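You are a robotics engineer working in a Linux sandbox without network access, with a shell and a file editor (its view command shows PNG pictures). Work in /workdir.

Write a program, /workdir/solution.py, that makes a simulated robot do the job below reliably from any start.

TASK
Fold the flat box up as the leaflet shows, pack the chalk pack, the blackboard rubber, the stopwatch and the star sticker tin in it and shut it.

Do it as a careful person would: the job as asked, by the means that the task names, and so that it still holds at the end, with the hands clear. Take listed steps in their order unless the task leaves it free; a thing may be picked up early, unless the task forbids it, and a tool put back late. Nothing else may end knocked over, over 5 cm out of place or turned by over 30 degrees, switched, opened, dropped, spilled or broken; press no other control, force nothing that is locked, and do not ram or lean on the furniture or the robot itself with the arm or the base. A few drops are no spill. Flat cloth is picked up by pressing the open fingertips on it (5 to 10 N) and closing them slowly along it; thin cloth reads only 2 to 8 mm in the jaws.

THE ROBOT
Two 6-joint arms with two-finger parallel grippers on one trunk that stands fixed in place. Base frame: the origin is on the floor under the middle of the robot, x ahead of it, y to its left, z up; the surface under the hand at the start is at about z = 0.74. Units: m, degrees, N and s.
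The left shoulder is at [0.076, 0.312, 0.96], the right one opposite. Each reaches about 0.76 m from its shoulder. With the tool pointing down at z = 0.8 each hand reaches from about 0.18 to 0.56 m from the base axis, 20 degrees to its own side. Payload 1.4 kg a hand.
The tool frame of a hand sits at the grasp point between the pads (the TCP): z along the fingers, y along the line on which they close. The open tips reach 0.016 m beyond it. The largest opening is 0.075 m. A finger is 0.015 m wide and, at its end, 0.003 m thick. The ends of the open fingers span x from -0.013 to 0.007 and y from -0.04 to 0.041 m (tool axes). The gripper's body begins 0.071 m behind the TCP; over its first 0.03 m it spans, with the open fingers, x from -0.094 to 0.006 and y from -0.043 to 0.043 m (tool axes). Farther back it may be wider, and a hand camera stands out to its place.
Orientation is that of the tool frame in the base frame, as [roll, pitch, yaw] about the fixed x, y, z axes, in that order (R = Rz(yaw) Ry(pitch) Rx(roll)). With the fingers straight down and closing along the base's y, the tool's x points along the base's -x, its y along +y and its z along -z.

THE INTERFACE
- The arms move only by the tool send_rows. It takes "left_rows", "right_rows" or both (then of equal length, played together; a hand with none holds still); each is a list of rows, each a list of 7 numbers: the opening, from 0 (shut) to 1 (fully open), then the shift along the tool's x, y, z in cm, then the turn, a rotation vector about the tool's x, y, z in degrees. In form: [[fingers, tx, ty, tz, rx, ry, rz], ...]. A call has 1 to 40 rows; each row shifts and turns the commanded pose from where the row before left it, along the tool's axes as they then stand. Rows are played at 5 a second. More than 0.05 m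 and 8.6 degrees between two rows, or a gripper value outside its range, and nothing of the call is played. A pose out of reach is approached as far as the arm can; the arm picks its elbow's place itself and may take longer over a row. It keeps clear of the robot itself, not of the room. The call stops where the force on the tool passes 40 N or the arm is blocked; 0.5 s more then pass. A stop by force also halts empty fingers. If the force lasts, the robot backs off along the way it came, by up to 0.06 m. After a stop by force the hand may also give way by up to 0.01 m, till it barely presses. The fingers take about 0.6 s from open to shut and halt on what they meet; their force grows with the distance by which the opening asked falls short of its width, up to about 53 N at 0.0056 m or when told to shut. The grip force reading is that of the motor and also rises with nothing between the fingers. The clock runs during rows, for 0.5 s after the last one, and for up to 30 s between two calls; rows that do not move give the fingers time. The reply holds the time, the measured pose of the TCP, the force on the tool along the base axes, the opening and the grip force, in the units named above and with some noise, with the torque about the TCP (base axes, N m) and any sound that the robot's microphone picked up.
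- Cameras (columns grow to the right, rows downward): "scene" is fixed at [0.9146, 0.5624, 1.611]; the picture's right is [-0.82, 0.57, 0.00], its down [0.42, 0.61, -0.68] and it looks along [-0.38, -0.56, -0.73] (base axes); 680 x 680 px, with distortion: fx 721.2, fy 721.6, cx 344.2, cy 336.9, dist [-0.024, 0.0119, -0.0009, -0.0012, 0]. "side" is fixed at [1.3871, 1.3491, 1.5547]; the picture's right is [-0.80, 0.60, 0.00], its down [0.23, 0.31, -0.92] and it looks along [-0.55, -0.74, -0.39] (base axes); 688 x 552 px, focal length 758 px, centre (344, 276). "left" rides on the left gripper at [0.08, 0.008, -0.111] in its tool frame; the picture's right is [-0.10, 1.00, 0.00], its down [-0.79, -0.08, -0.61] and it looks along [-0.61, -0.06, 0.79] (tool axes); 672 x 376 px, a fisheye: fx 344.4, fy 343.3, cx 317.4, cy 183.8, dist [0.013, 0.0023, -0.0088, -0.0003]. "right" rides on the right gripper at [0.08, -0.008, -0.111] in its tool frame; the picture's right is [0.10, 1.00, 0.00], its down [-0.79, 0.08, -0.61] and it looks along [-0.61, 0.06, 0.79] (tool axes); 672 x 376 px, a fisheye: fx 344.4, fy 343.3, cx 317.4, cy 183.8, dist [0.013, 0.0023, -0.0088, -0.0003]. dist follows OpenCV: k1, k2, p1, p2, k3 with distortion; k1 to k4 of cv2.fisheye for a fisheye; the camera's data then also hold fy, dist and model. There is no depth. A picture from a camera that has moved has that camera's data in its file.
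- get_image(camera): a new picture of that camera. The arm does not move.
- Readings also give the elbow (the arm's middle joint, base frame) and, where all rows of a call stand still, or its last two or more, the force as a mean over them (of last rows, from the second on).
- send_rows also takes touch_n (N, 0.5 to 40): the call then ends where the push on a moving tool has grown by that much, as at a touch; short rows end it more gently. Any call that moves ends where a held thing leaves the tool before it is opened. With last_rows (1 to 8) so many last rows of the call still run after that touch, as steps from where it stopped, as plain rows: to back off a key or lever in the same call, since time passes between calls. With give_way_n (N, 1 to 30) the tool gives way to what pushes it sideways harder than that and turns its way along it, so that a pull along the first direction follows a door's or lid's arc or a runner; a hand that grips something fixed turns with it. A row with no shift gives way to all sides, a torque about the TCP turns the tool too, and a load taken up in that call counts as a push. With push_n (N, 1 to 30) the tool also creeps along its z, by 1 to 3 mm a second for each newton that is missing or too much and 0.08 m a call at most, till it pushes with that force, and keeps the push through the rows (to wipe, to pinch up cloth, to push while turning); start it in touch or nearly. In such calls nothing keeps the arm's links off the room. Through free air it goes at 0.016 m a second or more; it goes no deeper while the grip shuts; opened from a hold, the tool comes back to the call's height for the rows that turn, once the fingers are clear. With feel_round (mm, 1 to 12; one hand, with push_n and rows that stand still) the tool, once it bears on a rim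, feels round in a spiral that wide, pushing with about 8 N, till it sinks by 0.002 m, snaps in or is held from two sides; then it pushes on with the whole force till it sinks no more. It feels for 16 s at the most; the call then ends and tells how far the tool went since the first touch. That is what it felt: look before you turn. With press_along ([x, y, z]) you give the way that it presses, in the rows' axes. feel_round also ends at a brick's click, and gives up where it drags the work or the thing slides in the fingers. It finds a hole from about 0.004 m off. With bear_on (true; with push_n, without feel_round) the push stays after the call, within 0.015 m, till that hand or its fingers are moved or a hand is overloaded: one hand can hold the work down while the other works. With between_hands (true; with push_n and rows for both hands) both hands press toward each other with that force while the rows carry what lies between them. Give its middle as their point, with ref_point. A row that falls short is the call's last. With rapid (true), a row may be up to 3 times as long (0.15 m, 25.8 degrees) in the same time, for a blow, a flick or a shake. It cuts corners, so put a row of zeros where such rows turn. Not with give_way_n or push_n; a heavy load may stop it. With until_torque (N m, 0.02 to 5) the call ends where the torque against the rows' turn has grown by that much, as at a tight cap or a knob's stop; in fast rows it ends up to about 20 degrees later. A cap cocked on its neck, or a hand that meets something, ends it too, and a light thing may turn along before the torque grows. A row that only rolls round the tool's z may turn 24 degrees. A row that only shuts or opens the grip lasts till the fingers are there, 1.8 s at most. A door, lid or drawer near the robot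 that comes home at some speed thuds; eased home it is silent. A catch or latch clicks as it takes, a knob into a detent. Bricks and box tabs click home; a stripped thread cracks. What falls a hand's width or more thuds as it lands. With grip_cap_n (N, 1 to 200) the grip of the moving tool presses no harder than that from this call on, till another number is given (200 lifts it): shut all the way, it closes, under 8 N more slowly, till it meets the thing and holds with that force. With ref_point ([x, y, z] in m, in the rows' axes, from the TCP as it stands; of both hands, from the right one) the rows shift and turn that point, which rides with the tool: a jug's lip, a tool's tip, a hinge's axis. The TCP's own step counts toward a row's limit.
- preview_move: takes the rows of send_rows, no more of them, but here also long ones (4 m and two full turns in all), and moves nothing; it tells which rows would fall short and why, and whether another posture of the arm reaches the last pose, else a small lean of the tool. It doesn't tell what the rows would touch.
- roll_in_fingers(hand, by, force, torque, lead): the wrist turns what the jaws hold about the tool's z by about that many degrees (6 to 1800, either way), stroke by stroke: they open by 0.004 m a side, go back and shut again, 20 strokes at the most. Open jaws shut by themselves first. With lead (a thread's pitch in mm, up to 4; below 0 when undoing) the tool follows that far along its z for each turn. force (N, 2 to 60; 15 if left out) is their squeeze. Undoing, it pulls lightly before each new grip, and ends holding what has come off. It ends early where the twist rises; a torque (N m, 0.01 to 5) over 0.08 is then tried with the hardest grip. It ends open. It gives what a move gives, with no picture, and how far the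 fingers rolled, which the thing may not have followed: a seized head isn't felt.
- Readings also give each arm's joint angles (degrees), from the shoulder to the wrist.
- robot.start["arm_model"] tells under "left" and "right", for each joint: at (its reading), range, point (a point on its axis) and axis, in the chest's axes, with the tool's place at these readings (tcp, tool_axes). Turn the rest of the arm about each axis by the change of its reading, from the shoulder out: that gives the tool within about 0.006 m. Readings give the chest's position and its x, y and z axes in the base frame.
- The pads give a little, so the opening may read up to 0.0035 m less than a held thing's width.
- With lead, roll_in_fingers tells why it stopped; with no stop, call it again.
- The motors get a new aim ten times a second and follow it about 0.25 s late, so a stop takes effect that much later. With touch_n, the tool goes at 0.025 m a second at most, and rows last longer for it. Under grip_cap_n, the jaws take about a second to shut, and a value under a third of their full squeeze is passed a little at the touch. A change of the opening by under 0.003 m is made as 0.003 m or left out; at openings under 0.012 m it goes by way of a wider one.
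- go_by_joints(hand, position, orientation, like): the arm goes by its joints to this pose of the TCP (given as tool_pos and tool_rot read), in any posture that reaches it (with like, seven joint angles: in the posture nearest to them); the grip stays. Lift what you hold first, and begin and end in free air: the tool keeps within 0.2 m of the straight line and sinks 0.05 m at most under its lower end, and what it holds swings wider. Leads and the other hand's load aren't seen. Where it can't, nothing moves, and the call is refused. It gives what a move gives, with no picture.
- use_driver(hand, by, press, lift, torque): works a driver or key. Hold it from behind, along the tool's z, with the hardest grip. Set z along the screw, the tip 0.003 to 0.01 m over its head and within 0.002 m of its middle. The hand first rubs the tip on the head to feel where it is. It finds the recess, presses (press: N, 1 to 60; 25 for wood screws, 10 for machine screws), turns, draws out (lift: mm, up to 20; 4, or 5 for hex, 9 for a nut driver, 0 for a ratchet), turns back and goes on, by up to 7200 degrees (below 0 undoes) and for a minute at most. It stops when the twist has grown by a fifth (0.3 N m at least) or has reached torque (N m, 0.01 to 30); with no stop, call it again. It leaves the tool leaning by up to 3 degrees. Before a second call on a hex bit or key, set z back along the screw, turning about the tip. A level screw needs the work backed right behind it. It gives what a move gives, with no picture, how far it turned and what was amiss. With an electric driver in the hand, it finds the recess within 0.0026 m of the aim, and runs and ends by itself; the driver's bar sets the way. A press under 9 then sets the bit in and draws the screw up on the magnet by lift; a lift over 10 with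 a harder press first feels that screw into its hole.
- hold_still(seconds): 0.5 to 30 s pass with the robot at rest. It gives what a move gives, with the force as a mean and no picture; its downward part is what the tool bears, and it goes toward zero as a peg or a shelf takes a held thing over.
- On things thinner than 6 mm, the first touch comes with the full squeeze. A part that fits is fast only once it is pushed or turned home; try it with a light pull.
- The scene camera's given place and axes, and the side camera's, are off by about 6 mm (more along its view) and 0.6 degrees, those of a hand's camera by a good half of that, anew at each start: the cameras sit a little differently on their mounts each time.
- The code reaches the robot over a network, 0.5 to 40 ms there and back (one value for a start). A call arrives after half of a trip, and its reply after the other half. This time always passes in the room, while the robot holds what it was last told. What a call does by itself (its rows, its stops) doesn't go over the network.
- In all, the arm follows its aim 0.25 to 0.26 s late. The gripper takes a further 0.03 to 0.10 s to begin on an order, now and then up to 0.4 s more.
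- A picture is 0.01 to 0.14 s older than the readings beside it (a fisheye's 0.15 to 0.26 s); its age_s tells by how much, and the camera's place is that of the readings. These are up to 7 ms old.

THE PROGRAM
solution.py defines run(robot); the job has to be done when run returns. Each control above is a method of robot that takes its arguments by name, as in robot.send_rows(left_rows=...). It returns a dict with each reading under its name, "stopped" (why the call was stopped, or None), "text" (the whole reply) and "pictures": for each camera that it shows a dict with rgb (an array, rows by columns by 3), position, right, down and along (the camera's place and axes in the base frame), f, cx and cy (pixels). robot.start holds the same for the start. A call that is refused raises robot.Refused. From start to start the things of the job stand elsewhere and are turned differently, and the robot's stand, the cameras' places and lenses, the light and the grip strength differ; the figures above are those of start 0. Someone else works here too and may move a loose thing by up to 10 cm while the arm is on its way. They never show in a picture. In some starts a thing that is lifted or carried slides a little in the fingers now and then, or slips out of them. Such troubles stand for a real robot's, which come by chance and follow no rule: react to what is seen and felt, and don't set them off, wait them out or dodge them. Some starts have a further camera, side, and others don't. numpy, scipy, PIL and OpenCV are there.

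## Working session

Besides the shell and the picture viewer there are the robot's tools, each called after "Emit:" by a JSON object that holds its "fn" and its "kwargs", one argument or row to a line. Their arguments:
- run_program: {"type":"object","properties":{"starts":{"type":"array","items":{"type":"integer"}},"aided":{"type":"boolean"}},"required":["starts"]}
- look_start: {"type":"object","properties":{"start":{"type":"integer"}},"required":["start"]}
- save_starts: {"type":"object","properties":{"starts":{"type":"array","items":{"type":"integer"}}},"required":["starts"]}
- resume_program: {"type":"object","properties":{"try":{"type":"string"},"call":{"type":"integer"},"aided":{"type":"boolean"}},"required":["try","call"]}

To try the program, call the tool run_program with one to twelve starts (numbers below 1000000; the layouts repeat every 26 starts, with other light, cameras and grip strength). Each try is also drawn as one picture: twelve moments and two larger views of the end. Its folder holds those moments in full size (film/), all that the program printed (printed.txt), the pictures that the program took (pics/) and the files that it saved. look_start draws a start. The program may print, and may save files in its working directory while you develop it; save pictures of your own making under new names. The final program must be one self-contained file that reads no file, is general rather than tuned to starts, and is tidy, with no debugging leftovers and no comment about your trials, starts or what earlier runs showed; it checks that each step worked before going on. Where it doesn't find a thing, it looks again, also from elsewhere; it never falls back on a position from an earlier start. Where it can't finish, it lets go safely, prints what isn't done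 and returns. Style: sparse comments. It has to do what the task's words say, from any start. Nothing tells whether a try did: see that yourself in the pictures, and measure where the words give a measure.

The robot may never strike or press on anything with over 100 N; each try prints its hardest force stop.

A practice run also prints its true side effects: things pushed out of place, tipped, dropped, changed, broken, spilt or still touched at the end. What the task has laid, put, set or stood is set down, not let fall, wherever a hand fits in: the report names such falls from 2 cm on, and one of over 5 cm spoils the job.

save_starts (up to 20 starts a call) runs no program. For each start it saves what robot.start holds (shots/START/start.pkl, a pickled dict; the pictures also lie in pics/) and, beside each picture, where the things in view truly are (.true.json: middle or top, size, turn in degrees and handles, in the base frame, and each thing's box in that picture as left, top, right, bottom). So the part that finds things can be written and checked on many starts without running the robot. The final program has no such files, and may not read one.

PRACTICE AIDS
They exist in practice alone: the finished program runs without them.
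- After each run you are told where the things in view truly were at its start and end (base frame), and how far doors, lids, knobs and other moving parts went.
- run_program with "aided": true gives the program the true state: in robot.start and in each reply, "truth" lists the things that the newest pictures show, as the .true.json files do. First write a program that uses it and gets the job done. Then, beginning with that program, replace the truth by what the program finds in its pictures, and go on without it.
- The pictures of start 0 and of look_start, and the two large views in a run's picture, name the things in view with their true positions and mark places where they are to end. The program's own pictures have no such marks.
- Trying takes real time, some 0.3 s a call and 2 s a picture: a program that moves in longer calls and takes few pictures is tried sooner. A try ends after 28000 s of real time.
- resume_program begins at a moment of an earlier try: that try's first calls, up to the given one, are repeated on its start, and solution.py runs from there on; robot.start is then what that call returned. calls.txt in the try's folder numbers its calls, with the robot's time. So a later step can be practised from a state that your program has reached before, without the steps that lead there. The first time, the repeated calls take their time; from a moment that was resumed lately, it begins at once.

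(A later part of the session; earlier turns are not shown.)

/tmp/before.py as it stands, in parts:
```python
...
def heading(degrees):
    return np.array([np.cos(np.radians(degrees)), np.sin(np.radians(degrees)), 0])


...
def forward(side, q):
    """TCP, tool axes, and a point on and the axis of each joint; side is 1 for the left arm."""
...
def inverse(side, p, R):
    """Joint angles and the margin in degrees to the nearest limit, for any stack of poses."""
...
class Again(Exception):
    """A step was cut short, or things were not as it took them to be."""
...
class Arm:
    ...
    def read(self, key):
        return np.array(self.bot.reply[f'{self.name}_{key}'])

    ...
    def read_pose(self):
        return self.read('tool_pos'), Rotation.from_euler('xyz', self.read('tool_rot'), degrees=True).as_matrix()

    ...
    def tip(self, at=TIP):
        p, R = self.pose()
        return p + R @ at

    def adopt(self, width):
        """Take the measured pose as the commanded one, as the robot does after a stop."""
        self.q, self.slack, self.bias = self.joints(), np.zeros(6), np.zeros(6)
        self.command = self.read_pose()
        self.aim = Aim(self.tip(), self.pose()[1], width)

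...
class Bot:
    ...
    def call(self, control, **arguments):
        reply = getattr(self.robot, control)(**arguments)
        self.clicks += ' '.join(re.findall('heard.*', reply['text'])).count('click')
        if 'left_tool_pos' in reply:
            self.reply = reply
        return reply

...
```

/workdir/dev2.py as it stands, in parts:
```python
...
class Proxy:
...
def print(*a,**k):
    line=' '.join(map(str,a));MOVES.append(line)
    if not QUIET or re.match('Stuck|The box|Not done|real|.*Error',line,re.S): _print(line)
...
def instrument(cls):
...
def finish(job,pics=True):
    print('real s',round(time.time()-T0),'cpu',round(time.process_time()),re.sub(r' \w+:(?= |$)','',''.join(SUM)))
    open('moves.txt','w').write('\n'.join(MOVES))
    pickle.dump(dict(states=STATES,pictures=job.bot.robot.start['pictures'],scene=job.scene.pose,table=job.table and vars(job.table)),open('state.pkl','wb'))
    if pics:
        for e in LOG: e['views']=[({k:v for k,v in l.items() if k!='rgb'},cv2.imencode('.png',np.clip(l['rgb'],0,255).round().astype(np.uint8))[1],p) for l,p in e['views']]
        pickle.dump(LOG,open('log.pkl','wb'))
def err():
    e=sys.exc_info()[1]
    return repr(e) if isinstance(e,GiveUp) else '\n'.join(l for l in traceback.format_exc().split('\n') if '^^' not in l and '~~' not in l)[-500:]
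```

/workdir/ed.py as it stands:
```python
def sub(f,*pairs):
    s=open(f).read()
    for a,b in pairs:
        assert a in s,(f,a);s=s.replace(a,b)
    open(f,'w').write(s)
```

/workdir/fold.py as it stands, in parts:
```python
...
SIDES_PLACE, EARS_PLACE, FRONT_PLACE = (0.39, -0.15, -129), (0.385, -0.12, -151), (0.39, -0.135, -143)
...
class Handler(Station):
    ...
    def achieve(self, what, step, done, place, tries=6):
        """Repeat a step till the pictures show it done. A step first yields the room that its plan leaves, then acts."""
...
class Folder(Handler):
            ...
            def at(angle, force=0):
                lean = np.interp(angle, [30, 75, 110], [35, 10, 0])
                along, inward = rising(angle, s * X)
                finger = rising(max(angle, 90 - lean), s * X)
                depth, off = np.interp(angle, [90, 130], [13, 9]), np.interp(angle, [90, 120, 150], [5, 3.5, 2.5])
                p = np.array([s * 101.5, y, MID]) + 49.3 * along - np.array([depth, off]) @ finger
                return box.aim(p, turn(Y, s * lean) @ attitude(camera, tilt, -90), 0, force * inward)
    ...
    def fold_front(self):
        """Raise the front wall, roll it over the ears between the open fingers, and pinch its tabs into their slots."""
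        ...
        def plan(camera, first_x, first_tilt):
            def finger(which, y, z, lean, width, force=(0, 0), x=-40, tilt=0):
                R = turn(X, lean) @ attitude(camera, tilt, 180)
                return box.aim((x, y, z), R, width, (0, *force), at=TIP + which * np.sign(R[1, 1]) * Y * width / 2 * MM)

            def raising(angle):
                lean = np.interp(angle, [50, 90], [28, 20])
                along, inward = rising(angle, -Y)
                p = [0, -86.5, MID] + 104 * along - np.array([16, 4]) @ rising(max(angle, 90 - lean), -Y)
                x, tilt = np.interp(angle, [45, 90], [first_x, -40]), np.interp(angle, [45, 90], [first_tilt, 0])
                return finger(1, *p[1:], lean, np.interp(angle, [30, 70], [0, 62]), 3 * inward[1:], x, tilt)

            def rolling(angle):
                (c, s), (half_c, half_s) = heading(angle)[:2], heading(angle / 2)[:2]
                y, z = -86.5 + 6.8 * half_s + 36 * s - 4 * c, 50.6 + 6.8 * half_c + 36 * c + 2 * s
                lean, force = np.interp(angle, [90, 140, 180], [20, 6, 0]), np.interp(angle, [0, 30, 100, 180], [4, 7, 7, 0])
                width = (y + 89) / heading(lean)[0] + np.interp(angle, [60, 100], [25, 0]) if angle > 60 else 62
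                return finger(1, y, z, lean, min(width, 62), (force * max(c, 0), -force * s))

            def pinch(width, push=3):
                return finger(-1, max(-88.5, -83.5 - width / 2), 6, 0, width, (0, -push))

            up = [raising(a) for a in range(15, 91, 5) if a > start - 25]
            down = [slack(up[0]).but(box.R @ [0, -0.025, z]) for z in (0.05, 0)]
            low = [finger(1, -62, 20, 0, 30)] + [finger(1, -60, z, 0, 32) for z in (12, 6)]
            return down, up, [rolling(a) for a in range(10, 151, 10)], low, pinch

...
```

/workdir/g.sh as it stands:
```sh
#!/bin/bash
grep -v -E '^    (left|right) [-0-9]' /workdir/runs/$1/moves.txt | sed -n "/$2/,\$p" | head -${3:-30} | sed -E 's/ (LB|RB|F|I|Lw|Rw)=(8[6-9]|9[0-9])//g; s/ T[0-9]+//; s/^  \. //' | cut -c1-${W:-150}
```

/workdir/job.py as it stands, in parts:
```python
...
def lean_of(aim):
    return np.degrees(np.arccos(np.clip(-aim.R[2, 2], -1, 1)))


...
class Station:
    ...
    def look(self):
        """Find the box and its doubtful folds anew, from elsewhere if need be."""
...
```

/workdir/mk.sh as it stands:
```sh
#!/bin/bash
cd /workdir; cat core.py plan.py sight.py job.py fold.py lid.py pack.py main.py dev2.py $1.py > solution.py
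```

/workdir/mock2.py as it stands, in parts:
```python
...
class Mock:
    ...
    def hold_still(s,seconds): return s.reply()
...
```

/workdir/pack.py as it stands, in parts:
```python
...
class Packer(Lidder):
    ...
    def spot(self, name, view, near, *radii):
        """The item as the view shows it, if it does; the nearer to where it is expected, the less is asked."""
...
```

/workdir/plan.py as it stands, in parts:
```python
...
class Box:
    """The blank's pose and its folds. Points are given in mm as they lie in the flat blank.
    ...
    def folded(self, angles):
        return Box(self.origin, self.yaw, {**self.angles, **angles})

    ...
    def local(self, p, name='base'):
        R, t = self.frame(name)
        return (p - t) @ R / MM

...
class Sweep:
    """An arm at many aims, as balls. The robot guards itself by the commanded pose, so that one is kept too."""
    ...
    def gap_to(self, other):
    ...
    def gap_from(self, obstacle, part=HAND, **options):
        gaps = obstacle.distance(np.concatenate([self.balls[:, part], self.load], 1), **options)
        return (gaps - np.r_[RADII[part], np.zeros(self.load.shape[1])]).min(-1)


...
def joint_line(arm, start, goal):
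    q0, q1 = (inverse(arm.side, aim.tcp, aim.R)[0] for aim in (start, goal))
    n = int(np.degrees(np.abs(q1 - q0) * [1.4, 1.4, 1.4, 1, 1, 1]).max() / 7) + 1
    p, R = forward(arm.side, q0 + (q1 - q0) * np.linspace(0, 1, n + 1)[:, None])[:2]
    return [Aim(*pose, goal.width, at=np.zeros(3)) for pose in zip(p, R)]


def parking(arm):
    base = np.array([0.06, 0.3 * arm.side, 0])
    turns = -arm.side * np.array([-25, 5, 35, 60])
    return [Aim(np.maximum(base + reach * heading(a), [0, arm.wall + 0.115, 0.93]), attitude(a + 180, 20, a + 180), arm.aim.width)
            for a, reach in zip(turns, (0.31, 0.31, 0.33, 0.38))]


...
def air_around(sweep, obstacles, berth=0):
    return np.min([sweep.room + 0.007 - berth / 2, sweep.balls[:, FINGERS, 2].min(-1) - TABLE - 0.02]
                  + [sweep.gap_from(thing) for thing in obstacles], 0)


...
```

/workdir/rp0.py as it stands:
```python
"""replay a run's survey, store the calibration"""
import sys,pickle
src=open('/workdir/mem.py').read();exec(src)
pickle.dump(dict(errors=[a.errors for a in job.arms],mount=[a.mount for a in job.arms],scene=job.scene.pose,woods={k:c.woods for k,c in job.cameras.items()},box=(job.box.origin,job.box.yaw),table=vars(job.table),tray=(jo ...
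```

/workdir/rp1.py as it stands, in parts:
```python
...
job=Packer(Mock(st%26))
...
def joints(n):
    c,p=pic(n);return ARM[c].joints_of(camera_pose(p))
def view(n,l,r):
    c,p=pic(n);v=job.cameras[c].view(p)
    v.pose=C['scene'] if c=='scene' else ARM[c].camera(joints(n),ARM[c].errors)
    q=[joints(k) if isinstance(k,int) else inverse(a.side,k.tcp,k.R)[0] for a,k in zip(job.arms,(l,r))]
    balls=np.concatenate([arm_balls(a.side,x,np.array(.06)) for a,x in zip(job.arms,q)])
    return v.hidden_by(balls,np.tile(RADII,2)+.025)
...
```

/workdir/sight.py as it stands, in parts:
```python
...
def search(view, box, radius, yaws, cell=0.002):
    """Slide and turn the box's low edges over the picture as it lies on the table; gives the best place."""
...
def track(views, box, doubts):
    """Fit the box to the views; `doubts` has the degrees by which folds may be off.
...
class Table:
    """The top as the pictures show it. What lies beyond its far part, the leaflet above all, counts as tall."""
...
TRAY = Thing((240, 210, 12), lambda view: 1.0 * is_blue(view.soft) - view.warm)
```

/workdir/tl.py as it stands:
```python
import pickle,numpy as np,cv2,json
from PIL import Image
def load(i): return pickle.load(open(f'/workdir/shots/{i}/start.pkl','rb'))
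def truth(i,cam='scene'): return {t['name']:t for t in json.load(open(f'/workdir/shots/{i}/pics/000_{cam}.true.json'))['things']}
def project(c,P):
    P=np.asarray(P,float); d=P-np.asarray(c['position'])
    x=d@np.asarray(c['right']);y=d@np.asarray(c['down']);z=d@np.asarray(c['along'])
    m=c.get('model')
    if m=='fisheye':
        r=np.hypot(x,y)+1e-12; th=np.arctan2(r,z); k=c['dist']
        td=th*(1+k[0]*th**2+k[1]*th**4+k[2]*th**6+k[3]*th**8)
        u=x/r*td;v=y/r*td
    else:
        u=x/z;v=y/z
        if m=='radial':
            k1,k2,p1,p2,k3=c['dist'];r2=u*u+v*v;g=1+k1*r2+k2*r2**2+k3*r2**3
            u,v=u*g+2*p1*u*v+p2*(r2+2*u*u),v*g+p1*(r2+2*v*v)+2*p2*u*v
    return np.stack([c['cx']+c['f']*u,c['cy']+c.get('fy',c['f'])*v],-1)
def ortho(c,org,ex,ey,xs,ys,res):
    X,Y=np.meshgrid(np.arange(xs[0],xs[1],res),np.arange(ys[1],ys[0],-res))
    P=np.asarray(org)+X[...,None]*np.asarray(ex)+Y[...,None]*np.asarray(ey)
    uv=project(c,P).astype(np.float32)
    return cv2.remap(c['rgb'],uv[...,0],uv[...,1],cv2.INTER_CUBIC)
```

```bash
cd /workdir; W=190 ./g.sh 102_start109 'folding up the back wall' 75 | grep -v '^#.*w36$' | tail -52; sed -n 78,100p plan.py; sed -n '/^def refine/,/^def search/p' sight.py; cat v/rp0_15[12].txt v/rp0_174.txt
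```

```text
  look v3 s0.80 (418,-117,-135) #678 t1000 d(-5,9)-0 B=41/11? lid=-1/-0
#682 d(-5,9)-0 |r (144,142,148) F(0,3,-3) w75
#688 d(-6,8)-0 |l (74,-85,26) F(-1,-3,2) w9
#690 d(-6,8)+0 |l (74,-85,26) F(0,-2,2) w9 |r (153,165,69) F(0,0,2) w75
#692 d(-5,4)+0 tilt6 |l (73,-92,54)e(-2,-5,-1) F(-2,7,-2) w9
#694 d(-8,2)+2 tilt6 |l (73,-91,54)e(-2,-5,-1) F(0,6,-1) w9 |r (115,168,68) F(4,-5,2) w75
#696 d(-7,6)+1 B=46 lid=0 |l (74,-88,23)e(-1,-5,-1) F(-1,-7,12) w9
#698 d(-6,6)+0 B=90 |l (73,-88,23)e(-2,-5,-1) F(0,-4,12) w9 |r (116,72,99) F(-1,-1,0) w75
#699 d(-6,6)+0 B=90 |l (74,-89,23)e(-1,-6,-1) F(-1,-5,12) w9
#701 d(-6,6)-0 lid=-0 |l (74,-89,23)e(-1,-6,-1) F(-1,-4,12) w9 |r (162,172,105) F(0,-1,-2) w75
#703 d(-6,6)-0 lid=-0 |l (57,-84,80) F(1,0,-2) w30
  look v3 s0.84 (417,-116,-135) #708 t1041 d(-6,8)-0 B=42/90? lid=-1/-0
#712 d(-6,8)-0 |r (146,159,170) F(0,-1,-3) w75
#718 d(-5,8)+1 |l (74,-86,27) F(-1,-4,2) w9
#720 d(-5,8)+1 |l (74,-86,27) F(0,-3,1) w9 |r (152,184,92) F(0,-1,2) w75
#722 d(-6,2)+1 tilt6 |l (73,-93,52)e(-2,-7,-2) F(0,8,-3) w9
#724 d(-6,0)+0 tilt6 |l (73,-94,51)e(-2,-8,-3) F(0,5,-1) w9 |r (111,184,92) F(3,-6,1) w75
#726 d(-6,9)+1 lid=0 |l (74,-86,23) F(-1,-3,12) w9
#728 d(-6,9)+1 lid=23 |l (74,-86,23) F(0,-4,12) w9 |r (116,53,124) F(-2,-1,1) w75
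#729 d(-5,8)+1 lid=23 |l (74,-87,23) F(-1,-3,12) w9
#731 d(-5,8)+1 |l (74,-87,23) F(0,-3,13) w9 |r (162,192,128) F(0,0,-2) w75
#733 d(-5,8)+1 |l (58,-83,79) F(0,6,-2) w30
  look v3 s0.87 (417,-116,-134) #738 t1077 d(-5,8)+0 B=44/41? lid=8/9
folding in the right wing at (417,-116,226)
#742 d(-5,8)+0 |r (166,186,118) F(-1,-4,1) w50
#748 d(-6,9)+0 |l (-27,-86,25) F(0,-3,8) w9
#750 d(-6,9)+0 |l (-27,-86,25) F(1,-6,6) w9 |r (118,175,106) F(1,6,-4) w50
#752 d(-6,9)+0 |l (-27,-86,25) F(1,-5,8) w9 |r (118,176,106) F(1,3,0) w2
#754 d(-5,8)-1 Rw=118 |l (-27,-86,25) F(2,-4,6) w9 |r (89,163,116) F(9,-4,-1) w2
#755 d(-5,8)-1 Rw=118 |l (-27,-86,25) F(0,-3,8) w9 |r (89,163,116) F(5,-1,0) w2
#757 d(-5,8)-1 |l (-27,-86,25) F(1,-3,6) w9 |r (107,162,116) F(-3,2,0) w2
#759 d(-5,8)-1 |l (-27,-86,25) F(1,-2,8) w9 |r (116,145,146) F(-1,3,-1) w40
#761 d(-5,8)-1 |l (-28,-83,82) F(0,-2,-2) w30
#768 d(-4,9)-0 |l (-240,-311,207) F(-1,3,2) w30
#770 d(-4,9)-0 |r (152,72,203) F(0,1,-3) w40
#773 d(-4,9)-0 |r (97,96,188) F(5,-3,-3) w75
  look v4 s0.85 (417,-114,-135) #775 t1139 d(-4,9)-0 B=44/43 lid=8/9 Rw=70/70
folding in the tuck at (417,-114,225)
#779 d(-4,9)-0 |r (281,158,204) F(-3,5,2) w75
#785 d(-5,8)+0 |l (-50,-85,26) F(0,-1,1) w9
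#787 d(-5,7)+0 |l (-48,-84,24) F(0,5,7) w9
#789 d(-5,6)+1 |l (-51,-85,81) F(1,1,-2) w30
  look v3 s0.82 (362,-90,-159) #794 t1162 d(-8,7)+0 LF=85/90 RF=86/90/90
#798 d(-8,7)+0 |r (8,266,209) F(5,-6,-1) w50
#804 d(-8,7)+0 |l (-25,-85,23) F(-1,2,7) w9
#806 d(-8,7)+0 |l (-25,-85,23) F(0,2,7) w9 |r (-17,238,175) F(-2,2,1) w50
#808 d(-8,7)+0 |l (-25,-85,23) F(0,0,6) w9 |r (-17,237,172) F(-1,2,0) w2
#810 d(-9,7)+0 tk=134 |l (-25,-84,23) F(1,1,7) w9 |r (-18,250,111) F(2,0,4) w2
#811 d(-9,7)+0 tk=134 |l (-25,-84,23) F(1,1,7) w9 |r (-17,250,111) F(0,1,3) w2
#813 d(-10,8)+0 |l (-25,-84,23) F(1,0,6) w9 |r (-17,216,173) F(-3,1,-2) w2
#815 d(-10,8)+0 |l (-25,-84,23) F(1,1,8) w9 |r (-3,194,199) F(-4,0,-1) w40
#817 d(-10,8)+0 |l (-27,-83,80) F(1,-2,-2) w30
    def distance(self, points, skip=()):
        nearest = np.full(points.shape[:-1], 1e3)
        for name, (_, _, _, (x0, x1, y0, y1)) in PANELS.items():
            if name not in skip and self.frame(name)[0][2, 2] < 0.99:
                p = self.local(points, name)
                nearest = np.minimum(nearest, np.linalg.norm(p - np.clip(p, [x0, y0, 0], [x1, y1, 3]), axis=-1))
        return nearest * MM


# ---------------------------------------------------------------- room to move

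FINGER_BALLS = np.array([[0, 2, 9, 5], [-14, 3, -3, 5], [0, 3, -5, 6], [-27, 5, -16, 7], [-6, 6, -20, 11], [-43, 8, -30, 10],
                         [-12, 12, -40, 14], [-38, 12, -46, 14], [-60, 11, -45, 12], [-76, 11, -58, 16],
                         [-90, 18, -59, 8], [-2, 19, -54, 9]]) * MM
HAND_BALLS = np.array([[-72, 22, -78, 25], [-72, -22, -78, 25], [-18, 22, -78, 25], [-18, -22, -78, 25], [-92, 31, -72, 10],
                       [-92, -31, -72, 10], [-44, 0, -120, 33], [88, 0, -121, 18], [40, 0, -117, 12], [-44, 0, -166, 37]]) * MM
LINK_BALLS = {3: np.array([[83, 7, 63, 44], [53, 2, 60, 45], [7, -3, 3, 57], [80, -18, 77, 25]]) * MM,
              2: np.array([[-7, -7, -5, 62], [42, -42, 42, 51], [140, -7, 22, 36], [224, 1, 11, 54]]) * MM,
              1: np.array([[83, -15, -6, 58]]) * MM}
RADII = np.concatenate([FINGER_BALLS, FINGER_BALLS, HAND_BALLS, *LINK_BALLS.values()])[:, 3]
FINGERS, BEHIND_FINGERS, PALM, HAND = slice(0, 24), slice(24, None), slice(24, 38), slice(0, 38)
ABOVE_PADS = [*range(5, 12), *range(17, 34)]

def refine(views, box, doubts, chosen):
    """Fit the box's place and folds to the nearest edges, with a little play in each camera's aim."""
    prior = np.r_[20, 20, 6, list(doubts.values()), np.repeat([view.play for view in views], 3)]
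    first = 3 + len(doubts)

    def model(d):
        return shifted(box, d).folded({name: box.angles[name] + change for name, change in zip(doubts, d[3:])})

    def aimed(d):
        return [view.moved(w=np.radians(w)) for view, w in zip(views, d[first:].reshape(-1, 3))]

    def misses(d):
        frames = panel_frames(model(d))
        return np.concatenate([soften(e.misses(e.carried(frames), view.pose), reach / 3) / 2
                               for e, view in zip(edges, aimed(d))] + [d / prior])

    d = np.zeros(len(prior))
    for reach in (7, 4, 3):
        edges = [Edges(view, model(d), chosen).match(reach) for view in aimed(d)]
        fit = least_squares(misses, d, xtol=1e-3, ftol=1e-3, max_nfev=8)
        d = fit.x
    spread = np.sqrt(np.diag(np.linalg.inv(fit.jac.T @ fit.jac)))
    share = sum(e.found.sum() for e in edges) / (20 + sum(e.seen.sum() for e in edges))
    return aimed(d), model(d), share, {'place': spread[:2].max(), **dict(zip(doubts, spread[3:]))}


def track(views, box, doubts):
    """Fit the box to the views; `doubts` has the degrees by which folds may be off.

    Gives the box, the evidence for it, the share of its edges that were found, and how far off each fold may still be.
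    """
    def settled(names):
        return ~belongs([kin for name in names for kin in family(name)])

    unsure, rivals = [name for name in NAMES if name in doubts], {}
    box = best_shift(views, box, settled(unsure))
    aimed, box = refine(views, box, {}, settled(unsure))[:2]
    for i, name in enumerate(unsure):
        box, rivals[name] = best_angle(aimed, box, name, doubts[name], settled(unsure[i + 1:]))
    folds = {name: doubts.get(name, 2) for name in NAMES if box.angles[name] and name != 'top'}
    aimed, box, share, spread = refine(views, box, folds, True)
    return box, evidence(aimed, box), share, {**spread, **{name: max(spread.get(name, 0), rivals[name]) for name in unsure}}


# ---------------------------------------------------------------- calibration

SCENE_DOUBT = np.array([0.008] * 3 + [0.011] * 3)
HAND_DOUBT = np.array([0.015] * 3 + [0.07] * 3)
ARM_DOUBT = np.array([0.03] * 6 + [0.004] * 3 + [0.006] * 3 + [1e-4, 0.001, 0.002, 0.01, 0.03, 0.01])
FINGERTIPS = np.array([[7, -38.5, 11.5], [7, 38.5, 11.5]]) * MM


def resect(view, box, doubt, reaches):
    """Move the camera till the flat blank's edges fit; gives the number found and the pose's covariance."""
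    position, axes = view.pose
    d = np.zeros(6)

    def pose(d):
        return position + d[:3], spin(d[3:]) @ axes

    for reach in reaches:
        edges = Edges(view, box).match(reach)
        fit = least_squares(lambda d: np.r_[soften(edges.misses(pose=pose(d)), reach / 3) / 2, d / doubt], d,
                            x_scale=0.01, max_nfev=12)
        d = fit.x
        view.pose = pose(d)
    return edges, np.linalg.inv(fit.jac.T @ fit.jac)


class Fix:
    """Where a picture puts its camera relative to the flat blank."""

    def __init__(self, view, box):
        self.view, self.given = view, view.pose
        box = search(view, box, 0.05, np.arange(-9, 10, 1.5))[1]
        (position, axes), points, fits = view.pose, Edges(view, box).points, []
        pivot = points.sum(0) / max(len(points), 1)
        for zoom, *tilt in product((1, 0.92, 1.08), (0, -0.07, 0.07), (0, -0.07, 0.07)):
            Q = spin([*tilt, 0])
            view.pose = pivot + zoom * Q @ (position - pivot), Q @ axes
            edges, covariance = resect(view, box, HAND_DOUBT, (12, 9, 6, 4, 3))
            fits.append((evidence([view], box), edges, covariance, view.pose))
            if edges.found.sum() > 0.87 * edges.seen.sum():
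                break
        _, edges, self.covariance, view.pose = max(fits, key=lambda fit: fit[0])
        self.good = edges.found.sum() > max(30, 0.6 * edges.seen.sum())
        self.position, self.axes = box.R.T @ (view.pose[0] - box.origin), box.R.T @ view.pose[1]

    def errors(self, box, pose, doubt):
        turned = unspin(pose[1] @ (box.R @ self.axes).T)
        root = np.linalg.cholesky(self.covariance + np.diag(doubt ** 2))
        return np.linalg.solve(root, np.r_[pose[0] - box.origin - box.R @ self.position, turned])


def find_fingertips(views, guesses):
    """The open fingers stay put in a hand camera's pictures while the bright table changes behind them."""
    image = cv2.GaussianBlur(np.percentile([view.rgb[..., 0].copy() for view in views], 70, 0), (0, 0), 0.7)
    found = []
    for corner in guesses.astype(int) - [30, 32]:
        patch = cv2.resize(image[corner[1]:corner[1] + 70, corner[0]:corner[0] + 60], None, fx=4, fy=4)
        labels = ndimage.label(patch < (np.median(patch[:32]) + np.percentile(patch[-40:], 10)) / 2)[0]
        rows, columns = np.nonzero(labels == np.bincount(labels[-4:].ravel(), minlength=2)[1:].argmax() + 1)
        if not len(rows) or rows.min() < 32:
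            return None
        found.append(corner + [columns[rows < rows.min() + 8].mean() / 4 - 0.375, rows.min() / 4 - 0.5])
    return np.array(found)


def calibrate(box, scene, fixes):
    """Find the arms' errors and the blank's true place together; `fixes` has each arm's joint angles and fix per picture."""
    tips = {}
    for arm, own in fixes.items():
        views = [fix.view for _, fix in own]
        tips[arm] = find_fingertips(views, views[0].project(FINGERTIPS, arm.mounted(np.zeros(18))))

    def misses(x):
        place = shifted(box, x[:3])
        out = [scene.errors(place, scene.given, SCENE_DOUBT)]
        for (arm, own), errors in zip(fixes.items(), x[3:].reshape(2, 18) * ARM_DOUBT):
            poses = zip(*arm.camera(np.array([q for q, _ in own]), errors))
            out += [soften(fix.errors(place, pose, np.array([0.001] * 3 + [0.004] * 3)), 2)
                    for (_, fix), pose in zip(own, poses) if fix.good]
            if tips[arm] is not None:
                out.append(soften((own[0][1].view.project(FINGERTIPS, arm.mounted(errors)) - tips[arm]).ravel() / 0.7, 3))
        return np.concatenate(out + [x[3:]])

    fit = least_squares(misses, np.zeros(39), ftol=1e-4, max_nfev=40)
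    for arm, errors in zip(fixes, fit.x[3:].reshape(2, 18) * ARM_DOUBT):
        arm.errors = errors
    return shifted(box, fit.x[:3])


# ---------------------------------------------------------------- the table and what stands on it


def is_blue(rgb):
    return (rgb[..., 2] > 1.45 * rgb[..., 0]) & (rgb[..., 2] > rgb[..., 1]) & (rgb[..., 2] > 35)


class Table:
    """The top as the pictures show it. What lies beyond its far part, the leaflet above all, counts as tall."""

    CELL, CORNER = 0.005, np.array([0, -0.9])

    def __init__(self, views, box, tray):
        grid = table_grid(self.CORNER, (220, 360), self.CELL)
        votes = np.zeros(grid.shape[:2])
        for view in views:
            rgb = view.soft
            red, wood = rgb[..., 0], rgb[..., 0] > 1.35 * rgb[..., 2]
            top = wood & (red > 0.62 * np.percentile(red * wood, 90)) | is_blue(rgb)
            vote = (2.0 * top - (~top & (rgb.max(2) > 90))).astype(np.float32)
            votes += np.nan_to_num(sample(vote, view.project(grid))) * (unit(view.pose[0] - grid)[..., 2] > 0.4)
        blank = (np.abs(box.local(grid)[..., :2] - [0, 73]) < [160, 275]).all(-1)
        labels = ndimage.label(ndimage.binary_opening((votes > 0) | blank | (tray.distance(grid) < 0.015), iterations=3))[0]
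        top = ndimage.binary_fill_holes(labels == np.bincount(labels.ravel(), minlength=2)[1:].argmax() + 1)
        bare = ndimage.binary_opening(top & ~blank, iterations=2) | (np.linalg.norm(grid - box.origin, axis=-1) < 0.08)
        hull = cv2.convexHull(np.argwhere(bare)[:, ::-1].astype(np.int32))
        hull = cv2.fillConvexPoly(np.zeros(top.shape, np.uint8), hull, 1)
        self.inset = (ndimage.distance_transform_edt(hull) - ndimage.distance_transform_edt(1 - hull)) * self.CELL
        self.right_end = grid[top][:, 1].min()
        far = (np.hypot(grid[..., 0], grid[..., 1]) > 0.62) & (grid[..., 0] > 0.5 + 0.2 * grid[..., 1])
        self.clearance = ndimage.distance_transform_edt(top | ~far) * self.CELL

    def _read(self, chart, points):
        cells = (points[..., :2] - self.CORNER).reshape(-1, 2).T / self.CELL
        return ndimage.map_coordinates(chart, cells, order=1, mode='nearest').reshape(points.shape[:-1])

    def support(self, points):
        return self._read(self.inset, points)

    def distance(self, points):
        clearance = self._read(self.clearance, points)
        return clearance + 0.25 * (points[..., 2] - TABLE) * np.minimum(clearance / 0.02, 1)


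class Thing:
    """An upright block or disc, known by its colour. `origin` is the middle of its underside.

    `patch` is the coloured part: its share of the width, and the height at which it begins.
    """

    def __init__(self, size, colour, is_round=False, patch=(1, 0)):
        self.size, self.colour, self.is_round, self.patch = np.array(size, float), colour, is_round, patch
        self.origin, self.yaw = TABLE * Z, 0

    def at(self, origin, yaw):
        thing = copy.copy(self)
        thing.origin, thing.yaw = np.array(origin, float), yaw
        return thing

    def point(self, p):
        return self.origin + np.asarray(p, float) @ turn(Z, self.yaw).T * MM

    def outline(self, share=1, bottom=0):
        ring = np.array([heading(a)[:2] for a in range(0, 360, 15)])
        if not self.is_round:
            ring /= np.abs(ring).max(1, keepdims=True)
        return self.point([(*(share * self.size[:2] / 2 * spot), z) for spot in ring for z in (bottom, self.size[2])])

    def distance(self, points):
        p = np.abs((points - self.origin) @ turn(Z, self.yaw) / MM - Z * self.size[2] / 2)
        if self.is_round:
            p = np.stack([np.hypot(p[..., 0], p[..., 1]), 0 * p[..., 0], p[..., 2]], -1)
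        return np.linalg.norm(np.maximum(p - self.size / 2, 0), axis=-1) * MM

    def fitted(self, views, radius, yaws, cell):
        """Where its silhouette best covers its colour, and how well: up to 1, for each view that shows it whole."""
        n, half = round(radius / cell), round((np.hypot(*self.size[:2]) / 2 + 40) * MM / cell)
        height = self.origin[2] + self.size[2] * MM
        grid = table_grid(self.origin[:2] - (n + half) * cell, (2 * (n + half) + 1,) * 2, cell, height)
        charts = [np.nan_to_num(sample(self.colour(view).astype(np.float32), view.project(grid))) for view in views]
        best = -np.inf, self
        for yaw in yaws:
            points, total = self.at(self.origin, self.yaw + yaw).outline(*self.patch), 0
            for view, chart in zip(views, charts):
                eye = view.pose[0]
                shadow = eye + (points - eye) * ((eye[2] - height) / (eye[2] - points[:, 2:]))
                hull = cv2.convexHull(np.rint(16 * ((shadow - self.origin)[:, 1::-1] / cell + half)).astype(np.int32))
                shape = cv2.fillConvexPoly(np.zeros((2 * half + 1,) * 2, np.float32), hull, 1, shift=4)
                rim = shape - cv2.GaussianBlur(shape, (0, 0), 0.008 / cell)
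                total = total + cv2.matchTemplate(chart, rim / np.abs(rim).sum(), cv2.TM_CCORR)
            if total.max() > best[0]:
                shift = (np.array(np.unravel_index(total.argmax(), total.shape)) - n) * cell
                best = total.max(), self.at(self.origin + [*shift, 0], self.yaw + yaw)
        return best

    def found(self, views, radius, turns=90):
        """The thing at its place within `radius` of here, and how sure that is."""
        thing = self.fitted(views, radius, [0] if self.is_round else range(-turns, turns, 5), 0.004)[1]
        score, thing = thing.fitted(views, 0.012, [0] if self.is_round else np.arange(-4, 4.1, 1), 0.001)
        return thing, score


TRAY = Thing((240, 210, 12), lambda view: 1.0 * is_blue(view.soft) - view.warm)
```

```bash
cd /workdir; for d in runs/113* runs/102* runs/09[2-4]*; do sed -n '/folding up the back wall/,/folding in the right wing/p' $d/moves.txt | grep -E '\|r \((9|10|11|12)[0-9]?,[3-8][0-9],[0-9]+\)' | sed -E 's/.*#[0-9]+ [^ ]+//; s/\|l [^|]*//; s/ w75//' | tr '\n' ';' ; echo -n " | "; done; echo; cat v/rp0_15[12].txt v/rp0_174.txt; grep -n "wing" plan.py | head
```

```text
 lid=20 |r (115,55,121) F(-3,5,-1); |  lid=20 |r (113,57,123) F(-2,5,0); |  F=90 lid=20 T89 |r (114,56,123) F(-2,2,-2); |  lid=20 |r (112,55,123) F(-2,7,-1); |  lid=18 |r (115,67,95) F(-1,2,3); |  lid=19 |r (112,55,122) F(-1,2,0); |  lid=20 |r (114,56,122) F(-2,7,-1); |  F=90 lid=18 Rw=3 T88 |r (115,68,93) F(-3,4,0); |  lid=20 |r (114,56,120) F(-2,8,-1); |  F=90 lid=20 T87 |r (116,57,122) F(-3,3,0); |  RB=90 lid=17 |r (117,58,120) F(-2,3,1); |  |r (117,69,96) F(-1,-1,2); B=90 |r (116,72,99) F(-1,-1,0); lid=23 |r (116,53,124) F(-2,-1,1); |  F=90 lid=20 T88 |r (114,56,122) F(-1,7,-1); |  F=90 lid=18 T87 |r (113,67,94) F(-3,1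,1); |  lid=17 |r (121,72,92) F(0,-1,1); |  lid=20 |r (115,57,122) F(-1,1,-2); |  F=90 lid=20 T86 |r (115,56,122) F(-1,2,-1); |  lid=19 |r (114,57,123) F(-3,4,-1); |  lid=20 Rw=3 |r (115,56,120) F(0,3,-2); |  RB=90 F=90 lid=19 T89 |r (115,57,120) F(-3,7,0); |  F=90 lid=20 T88 |r (111,57,124) F(-2,4,-1); |  lid=20 |r (114,57,120) F(-1,7,-1); |  lid=20 |r (115,58,122) F(-3,7,-1); |  lid=20 |r (115,56,122) F(-2,5,0); |  lid=20 |r (114,55,122) F(-2,5,0); |  lid=20 |r (115,57,123) F(-3,5,-1); |  lid=20 |r (114,55,120) F(-3,3,-1); |  F=90 lid=20 T85 |r (117,58,122) F(-1,6,0); |  F=90 lid=20 T88 |r (113,56,123) F(-3,4,0); |  lid=20 |r (113,55,121) F(-1,3,0); |  lid=17 |r (116,55,124) F(-2,5,-1); |  lid=20 |r (114,56,123) F(-1,3,-1); |  F=90 lid=20 T87 |r (113,57,122) F(-2,6,-1); |  lid=20 |r (114,56,124) F(-2,5,-1); |  F=90 lid=18 T86 |r (116,67,93) F(-1,1,2); |  lid=18 |r (115,68,95) F(-2,4,-1); |  lid=20 |r (113,56,122) F(-2,6,0); |  lid=20 |r (116,58,117) F(-1,4,1) w74; |  lid=19 |r (112,57,122) F(-3,3,0); |  F=90 lid=20 T82 |r (114,56,121) F(-2,4,0); | 
24:        panels[f'{side} wing'] = ('lid', s * X, 97.5, span(97.5, 137.8) + (150, 285))
170:    """How far a path comes too near to things, allowing for ends that are meant to be near them."""
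```

```bash
cd /workdir; while pgrep -f rp0.py >/dev/null; do sleep 3; done; tail -qn1 v/rp0_15[12].txt v/rp0_174.txt; sed -n '/^class Mock/,/^BENDS/p' mock2.py; W=200 ./g.sh 113_start63 'locking the front wall' 45
```

```text
survey 187 237 [ 0.37477464 -0.10843518  0.74      ] 233.30489738599314 [0.642 0.226 0.74 ] -45.0
survey 186 242 [ 0.32617987 -0.17475607  0.74      ] 288.69294959090894 [0.397 0.161 0.74 ] -57.0
survey 186 242 [0.3297263  0.15784855 0.74      ] 260.343230610917 [0.464 0.532 0.74 ] 12.0
class Mock:
    class Refused(Exception): pass
    least=.0025
    def __init__(s,n):
        s.start=load(n);s.st={h:[np.array(s.start[h+'_tool_pos']),rpy(s.start[h+'_tool_rot']),1] for h in('left','right')};s.t=0;s.n=0
    def reply(s):
        r=dict(s.start);s.n+=1
        for h,(p,R,g) in s.st.items():
            r[h+'_tool_pos']=p.tolist();r[h+'_tool_rot']=Rotation.from_matrix(R).as_euler('xyz',degrees=True).tolist();r[h+'_grip_width']=max(g*.075,s.least)
        return r
    def play(s,kw,real):
        for h in s.st:
            p,R,g=s.st[h]
            for i,row in enumerate(kw.get(h+'_rows',[])):
                row=np.array(row);assert np.linalg.norm(row[1:4])<=5 and np.linalg.norm(row[4:])<=8.6,row
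                p=p+R@row[1:4]/100;R=R@spin(np.radians(row[4:]));g=row[0]
                q,m=inverse(1 if h=='left' else -1,p,R)
                if not real and (m<-19 or np.minimum(q-LOW,HIGH-q).min()<-.035): return f'{h} hand would fall short: row {i+1} {np.degrees(q).round()}'
            if real: s.st[h]=[p,R,g]
        return ''
    def send_rows(s,**kw): s.play(kw,True);return s.reply()
    def hold_still(s,seconds): return s.reply()
    def preview_move(s,**kw): s.n+=1;return dict(text=s.play(kw,False),stopped=None)
BENDS=[];_cf=Arm.command_for
locking the front wall at (383,-124,210)
#482 d(-3,-13)+2 |l (-39,-215,74) F(-2,4,-1) w0
#484 d(-3,-13)+2 |r (36,25,75) F(-3,1,-1) w0
#488 d(-3,-13)+2 |r (34,25,3) F(5,-2,12) w0
#490 d(-3,-13)+2 |r (35,26,3) F(-1,0,20) w0
#492 d(-3,-13)+2 |l (-39,-210,13) F(2,0,3) w0 |r (35,26,3) F(0,-1,18) w0
#494 d(-2,-12)+2 F=30 I=1 |l (-42,-173,36)e(-2,4,6) F(1,-3,-3) w0 |r (35,26,3) F(0,0,20) w0
#496 d(-2,-12)+2 F=42 I=3 |l (-41,-157,55)e(-1,5,3) F(-1,-1,-3) w15 |r (35,26,3) F(0,-1,19) w0
#498 d(-2,-12)+2 F=50 I=5 |l (-40,-144,69) F(-1,-1,-4) w39 |r (35,26,3) F(0,-1,19) w0
#500 d(-2,-12)+2 F=63 I=6 |l (-39,-122,82) F(1,-6,1) w62 |r (35,26,3) F(0,-1,19) w0
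#502 d(-2,-12)+2 F=79 I=6 |l (-39,-98,88) F(0,-8,1) w62 |r (35,26,3) F(0,0,20) w0
#504 d(-2,-12)+2 F=84 I=6 |l (-39,-91,88) F(2,-9,1) w62 |r (35,26,3) F(0,-1,19) w0
#506 d(-2,-12)+2 I=8 |l (-39,-77,88) F(0,-4,1) w62 |r (35,26,3) F(0,0,19) w0
#508 d(-2,-12)+2 I=16 |l (-39,-68,84) F(2,-8,5) w62 |r (35,26,3) F(0,-1,19) w0
#510 d(-2,-12)+2 I=27 |l (-40,-56,73) F(0,-6,5) w62 |r (35,26,3) F(0,-1,19) w0
#512 d(-2,-12)+2 |l (-40,-51,59) F(0,-3,6) w57 |r (35,26,3) F(-1,-1,19) w0
#514 d(-2,-12)+2 I=51 |l (-40,-50,44)e(0,-5,-7) F(0,-3,5) w46 |r (35,26,3) F(-1,0,19) w0
#516 d(-2,-12)+2 I=52 |l (-39,-50,43)e(1,-2,5) F(1,-8,4) w42 |r (35,26,3) F(0,0,20) w0
#518 d(-2,-12)+2 I=56 |l (-39,-52,38)e(1,2,12) F(2,-10,6) w35 |r (35,26,3) F(0,0,19) w0
#520 d(-2,-12)+2 I=59 |l (-40,-55,37)e(0,3,15) F(1,-8,10) w32 |r (35,26,3) F(-1,-1,20) w0
#522 d(-2,-12)+2 I=63 |l (-39,-56,34)e(1,4,28) F(2,-7,10) w31 |r (35,26,3) F(1,-1,19) w0
#524 d(-2,-12)+1 I=79 |l (-39,-90,3) F(0,1,7) w32 |r (35,26,3) F(1,-1,19) w0
#526 d(-2,-12)+1 |l (-40,-87,3) F(1,0,0) w12 |r (34,25,4) F(0,0,4) w0 STOP 5 (left hand): the held thing left the tool; 
#528 d(-2,-12)+1 |l (-40,-89,3) F(1,-1,0) w12 |r (35,27,2) F(2,-1,22) w0
#530 d(-2,-12)+1 |l (-40,-83,3) F(0,4,0) w8 |r (35,26,2) F(3,0,24) w0 heard: click, click
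#532 d(-2,-12)+1 |l (-41,-85,81) F(1,-2,-2) w66 |r (35,26,2) F(2,0,24) w0
#534 d(-2,-12)+1 |r (33,25,82) F(1,1,-3) w0
  look v3 s0.73 (383,-125,-150) #539 t827 d(-3,-12)+1 Ls=90/90 Rs=91/90 LF=90/90 RF=90/90/90/90
folding up the back wall at (383,-125,210)
#541 d(-3,-12)+2 |r (193,239,205) F(0,-2,-3) w0
#543 d(-3,-12)+1 |l (-75,-85,85) F(-1,5,0) w36
#547 d(-3,-12)+1 |l (-75,-85,25) F(0,0,2) w36
#549 d(-4,-15)+2 |l (-74,-86,23) F(0,0,1) w9
#551 d(-9,-12)+2 |l (-75,-85,23) F(0,-2,8) w9
#553 d(-9,-12)+2 |l (-76,-83,76) F(-1,-4,-3) w30
  look v3 s0.77 (388,-118,-124) #558 t852 d(-7,-11)+2
#560 d(-7,-11)+2 |l (-75,-83,87) F(2,4,0) w36
#562 d(-7,-11)+2 |r (139,217,120) F(2,-6,1) w75
#566 d(-7,-11)+2 |l (-76,-84,24) F(1,-1,2) w36
#568 d(-8,-13)+2 |l (-76,-86,22) F(0,-2,1) w9
#570 d(-8,-13)+2 |l (-76,-86,22) F(0,0,2) w9 |r (152,228,34) F(1,1,2) w75
#572 d(-10,-16)+2 tilt7 |l (-76,-90,49)e(-1,-4,-5) F(1,8,-2) w9
#574 d(-11,-18)+2 tilt7 |l (-78,-93,48)e(-3,-7,-7) F(0,5,-1) w9 |r (112,229,33) F(2,-5,1) w75
#576 d(-9,-10)+3 lid=7 |l (-77,-85,21) F(-2,-6,10) w9
#578 d(-6,-14)+1 lid=20 |l (-77,-86,21) F(-1,-4,12) w9 |r (112,55,123) F(-2,7,-1) w75
```

```bash
cd /workdir; export OMP_NUM_THREADS=1 OPENBLAS_NUM_THREADS=1; cat > rp4.py <<'E'
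exec(open('/workdir/rp1.py').read())
show=lambda b:' '.join('%s=%.0f'%(k,b.angles[k]) for k in('front','top','inner','left front ear','right front ear','left side','right side'))+' %s %.1f'%(b.origin[:2],b.yaw)
pl=parking(job.left)[0]
S=view(515,pl,517);V=[view(517,pl,517),view(523,pl,523)]
b=Box([.39,-.13,.74],-143).folded({'left side':90,'right side':90,'left front ear':83,'right front ear':83,'left back ear':90,'right back ear':90,'front':25})
b=search(S,b,.1,range(-30,30,2))[1]
r=track([S]+V,b,{'front':12,'left front ear':6,'right front ear':6});print(show(r[0]),r[1:3]);job.box=b=r[0]
print('right hover',b.local(forward(-1,joints(523))[0]).round())
g0=Packer.go
def go(s,goals,*m):
    try: g0(s,goals,*m);print('go ok')
    except Again as e:
        print('GO FAILS',e);raise
Packer.go=go;Packer.confirm=lambda *a:None
Packer.note=lambda s,*w:print(w)
job.bot.robot.least=.008
tw=Packer.wall_top
def wt(s,p):
    r=tw(s,p);print('wall_top room %.4f'%r[1],[s.box.local(a.p).round() for a in r[0]],'lean',lean_of(r[0][0]).round());return r
Packer.wall_top=wt
for a in job.arms: a.adopt(a.width)
try:
    for room in job.fold_front(): print('room',room)
except Again as e:
    print('Again',e)
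    R=job.right;L=job.left
    print('left',b.local(L.tip()).round(),'right',b.local(R.tip()).round(),show(job.box))
    way=tw(job,L.aim)[0];sw=Sweep(R,[R.aim,way[0]])
    print('room',sw.room,'box',sw.gap_from(job.box),'around',[sw.gap_from(t) for t in job.around],'gap',sw.gap_to(Sweep(L,[L.aim])))
    line=joint_line(R,R.aim,way[0]);sw=Sweep(R,line);print(air_around(sw,[job.box,*job.around]),sw.gap_to(Sweep(L,[L.aim])))
    print(np.degrees(R.q),np.degrees(inverse(-1,way[0].tcp,way[0].R)[0]))
E
python rp4.py 115_start151; grep -h -A40 "locking the front" runs/113*/moves.txt runs/102*/moves.txt runs/09[2-4]*/moves.txt | grep -c "click"; for d in runs/113* runs/102* runs/09[2-4]*; do sed -n '/locking the front wall/,/folding up the back/p' $d/moves.txt | grep click | sed -E 's/.*\|r (\([^)]*\)).*F(\([^)]*\)).*heard/\1\2/' | tr '\n' ' '; echo -n '| '; done
```

```text
front=21 top=0 inner=0 left front ear=82 right front ear=83 left side=88 right side=88 [ 0.39  -0.149] -158.1 (np.float64(178.50575117270154), np.float64(0.8438661710037175))
right hover [27.  9. 78.]
wall_top room 0.0058 [array([107., -83.,  93.]), array([ 82., -83.,  73.]), array([ 82., -83.,  53.])] lean 24.0
wall_top room -0.0095 [array([107., -83.,  93.]), array([ 82., -83.,  73.]), array([ 82., -83.,  53.])] lean 24.0
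('left', np.float64(0.02), np.float64(0.021412081085609373), np.float64(-0.011591908823180215))
room 0.005795954411590107
go ok
wall_top room 0.0046 [array([107., -83.,  93.]), array([ 82., -83.,  73.]), array([ 82., -83.,  53.])] lean 24.0
go ok
Again the fingertip has slid off the front wall
left [-41. -89.  -1.] right [116. -82.  20.] front=90 top=90 inner=90 left front ear=90 right front ear=90 left side=90 right side=90 [ 0.388 -0.144] -158.1
room [0.012 0.037] box [-0.005  0.042] around [array([0.469, 0.492]), array([0.332, 0.361])] gap [0.022 0.006]
[-0.005  0.004  0.023  0.042] [0.015 0.018 0.016 0.006]
[ 59.828  19.005 135.675  14.096 111.196 -33.455] [ 63.569   7.808 133.47   28.728 111.933 -35.258]
26
(32,27,1)(-1,0,22): click, click | (87,-80,52)(0,0,15): click, click | (87,-81,53)(0,1,16): click, click | (35,26,2)(3,0,24): click, click | (88,-82,53)(-1,1,15): click, click | (87,-82,53)(0,0,16): click, click | (87,-83,51)(1,1,17): click, click | (87,-81,52)(2,-2,17): click, click | (87,-83,51)(2,1,18): click, click | (87,-79,52)(0,-2,15): click, click | (86,-82,51)(-1,-2,15): click, click | (86,-82,52)(-2,0,15): click, click | (88,-83,52)(0,1,16): click, click | (85,-85,53)(1,1,16): click, click | (37,2,-1)(-2,2,18): click, click | (35,-1,1)(-2,2,18): click, click | (87,-81,52)(0,0,15): click, click | (90,-84,52)(1,2,18): click, click | (86,-85,53)(-2,0,16): click, click | (84,-82,55)(2,1,18): click, click | (86,-81,51)(1,1,16): click, click | (87,-82,51)(1,0,18): click, click | (32,26,3)(2,-1,21): click, click | (32,-1,2)(-1,-1,19): click, click | (88,-78,50)(0,-1,15): click, click | (88,-80,52)(0,-1,17): click, click | (88,-83,51)(1,0,16): click, click | (88,-76,52)(-1,-2,13): click, click | (88,-82,53)(1,1,16): click, click | (88,-84,52)(0,1,16): click, click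 | (37,27,2)(-2,1,17): click, click | (34,27,4)(2,-1,22): click, click | (85,-81,52)(0,-1,15): click, click | (88,-79,51)(0,-2,16): click, click | (89,-85,52)(0,-1,15): click, click | (89,-81,52)(0,1,15): click, click | (89,-83,52)(1,1,16): click, click | (35,0,-1)(2,0,20): click, click | (87,-83,52)(0,0,16): click, click | (34,24,2)(-2,1,19): click, click | 
```

```bash
cd /workdir; export OMP_NUM_THREADS=1 OPENBLAS_NUM_THREADS=1
python - <<'E'
from ed import sub
sub('fold.py',
("""            up = [raising(a) for a in range(15, 91, 5) if a > start - 25]
""","""            up, over = [raising(a) for a in range(15, 91, 5) if a > start - 25], [rolling(a) for a in range(10, 151, 10)]
            if box.angles['inner'] > 20:  # it has sprung back: the outer finger has to stand it up again
                ys = np.linspace(min(-80 - 52 * heading(start)[0], -95), -89, 9)
                up, over = [finger(-1, y, 35, 28, 70, (0.7 * i, 0)) for i, y in enumerate(ys)], over[8:]
"""),
("return down, up, [rolling(a) for a in range(10, 151, 10)], low, pinch","return down, up, over, low, pinch"),
)
E
cat > x10.py <<'E'
def rebuild(robot,run,call,box):
    import json,glob
    instrument(Packer);P=Proxy(robot);P.n=call;C=pickle.load(open(f'/workdir/v/cal_{run}.pkl','rb'))
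    def pic(c):
        f=f'/workdir/runs/{run}/pics/000_{c}.png';d=json.load(open(f[:-3]+'json'));d['rgb']=cv2.imread(f)[...,::-1].copy();return d
    P.start=dict(P.hold_still(seconds=.5),pictures={c:pic(c) for c in('scene','left','right')});job=Packer(P)
    for k,w in C['woods'].items(): job.cameras[k].woods=w
    job.table=Table.__new__(Table);vars(job.table).update(C['table']);job.tray=TRAY.at(*C['tray']);job.right.wall=C['wall'];job.scene.pose=C['scene']
    for a,e,mt in zip(job.arms,C['errors'],C['mount']):
        a.errors,a.mount=e,mt;p,R=a.read_pose();p=p+.012*Z;rot=a.read('tool_rot').tolist()
        job.bot.call('go_by_joints',hand=a.name,position=p.tolist(),orientation=rot);a.adopt(a.width);a.command=p,R
    job.box=box;JOB[0]=job;return job
def run(robot):
    global QUIET
    job=rebuild(robot,'115_start151',482,Box([.39,-.149,.74],-158.1).folded({'left side':88,'right side':88,'left front ear':82,'right front ear':83,'left back ear':90,'right back ear':90,'front':21}))
    QUIET=True;b0=bear
    def bear2(arm,spot):
        if spot.p[2]>.77 and job.goes['front']==1: raise Again('probe: forced')
        b0(arm,spot)
    globals()['bear']=bear2
    try:
        job.look();job.achieve('locking the front wall',job.fold_front,job.is_locked,FRONT_PLACE,3)
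    except Exception: print(err())
    finally: finish(job)
E
./mk.sh x10
```

```text
(no output)
```

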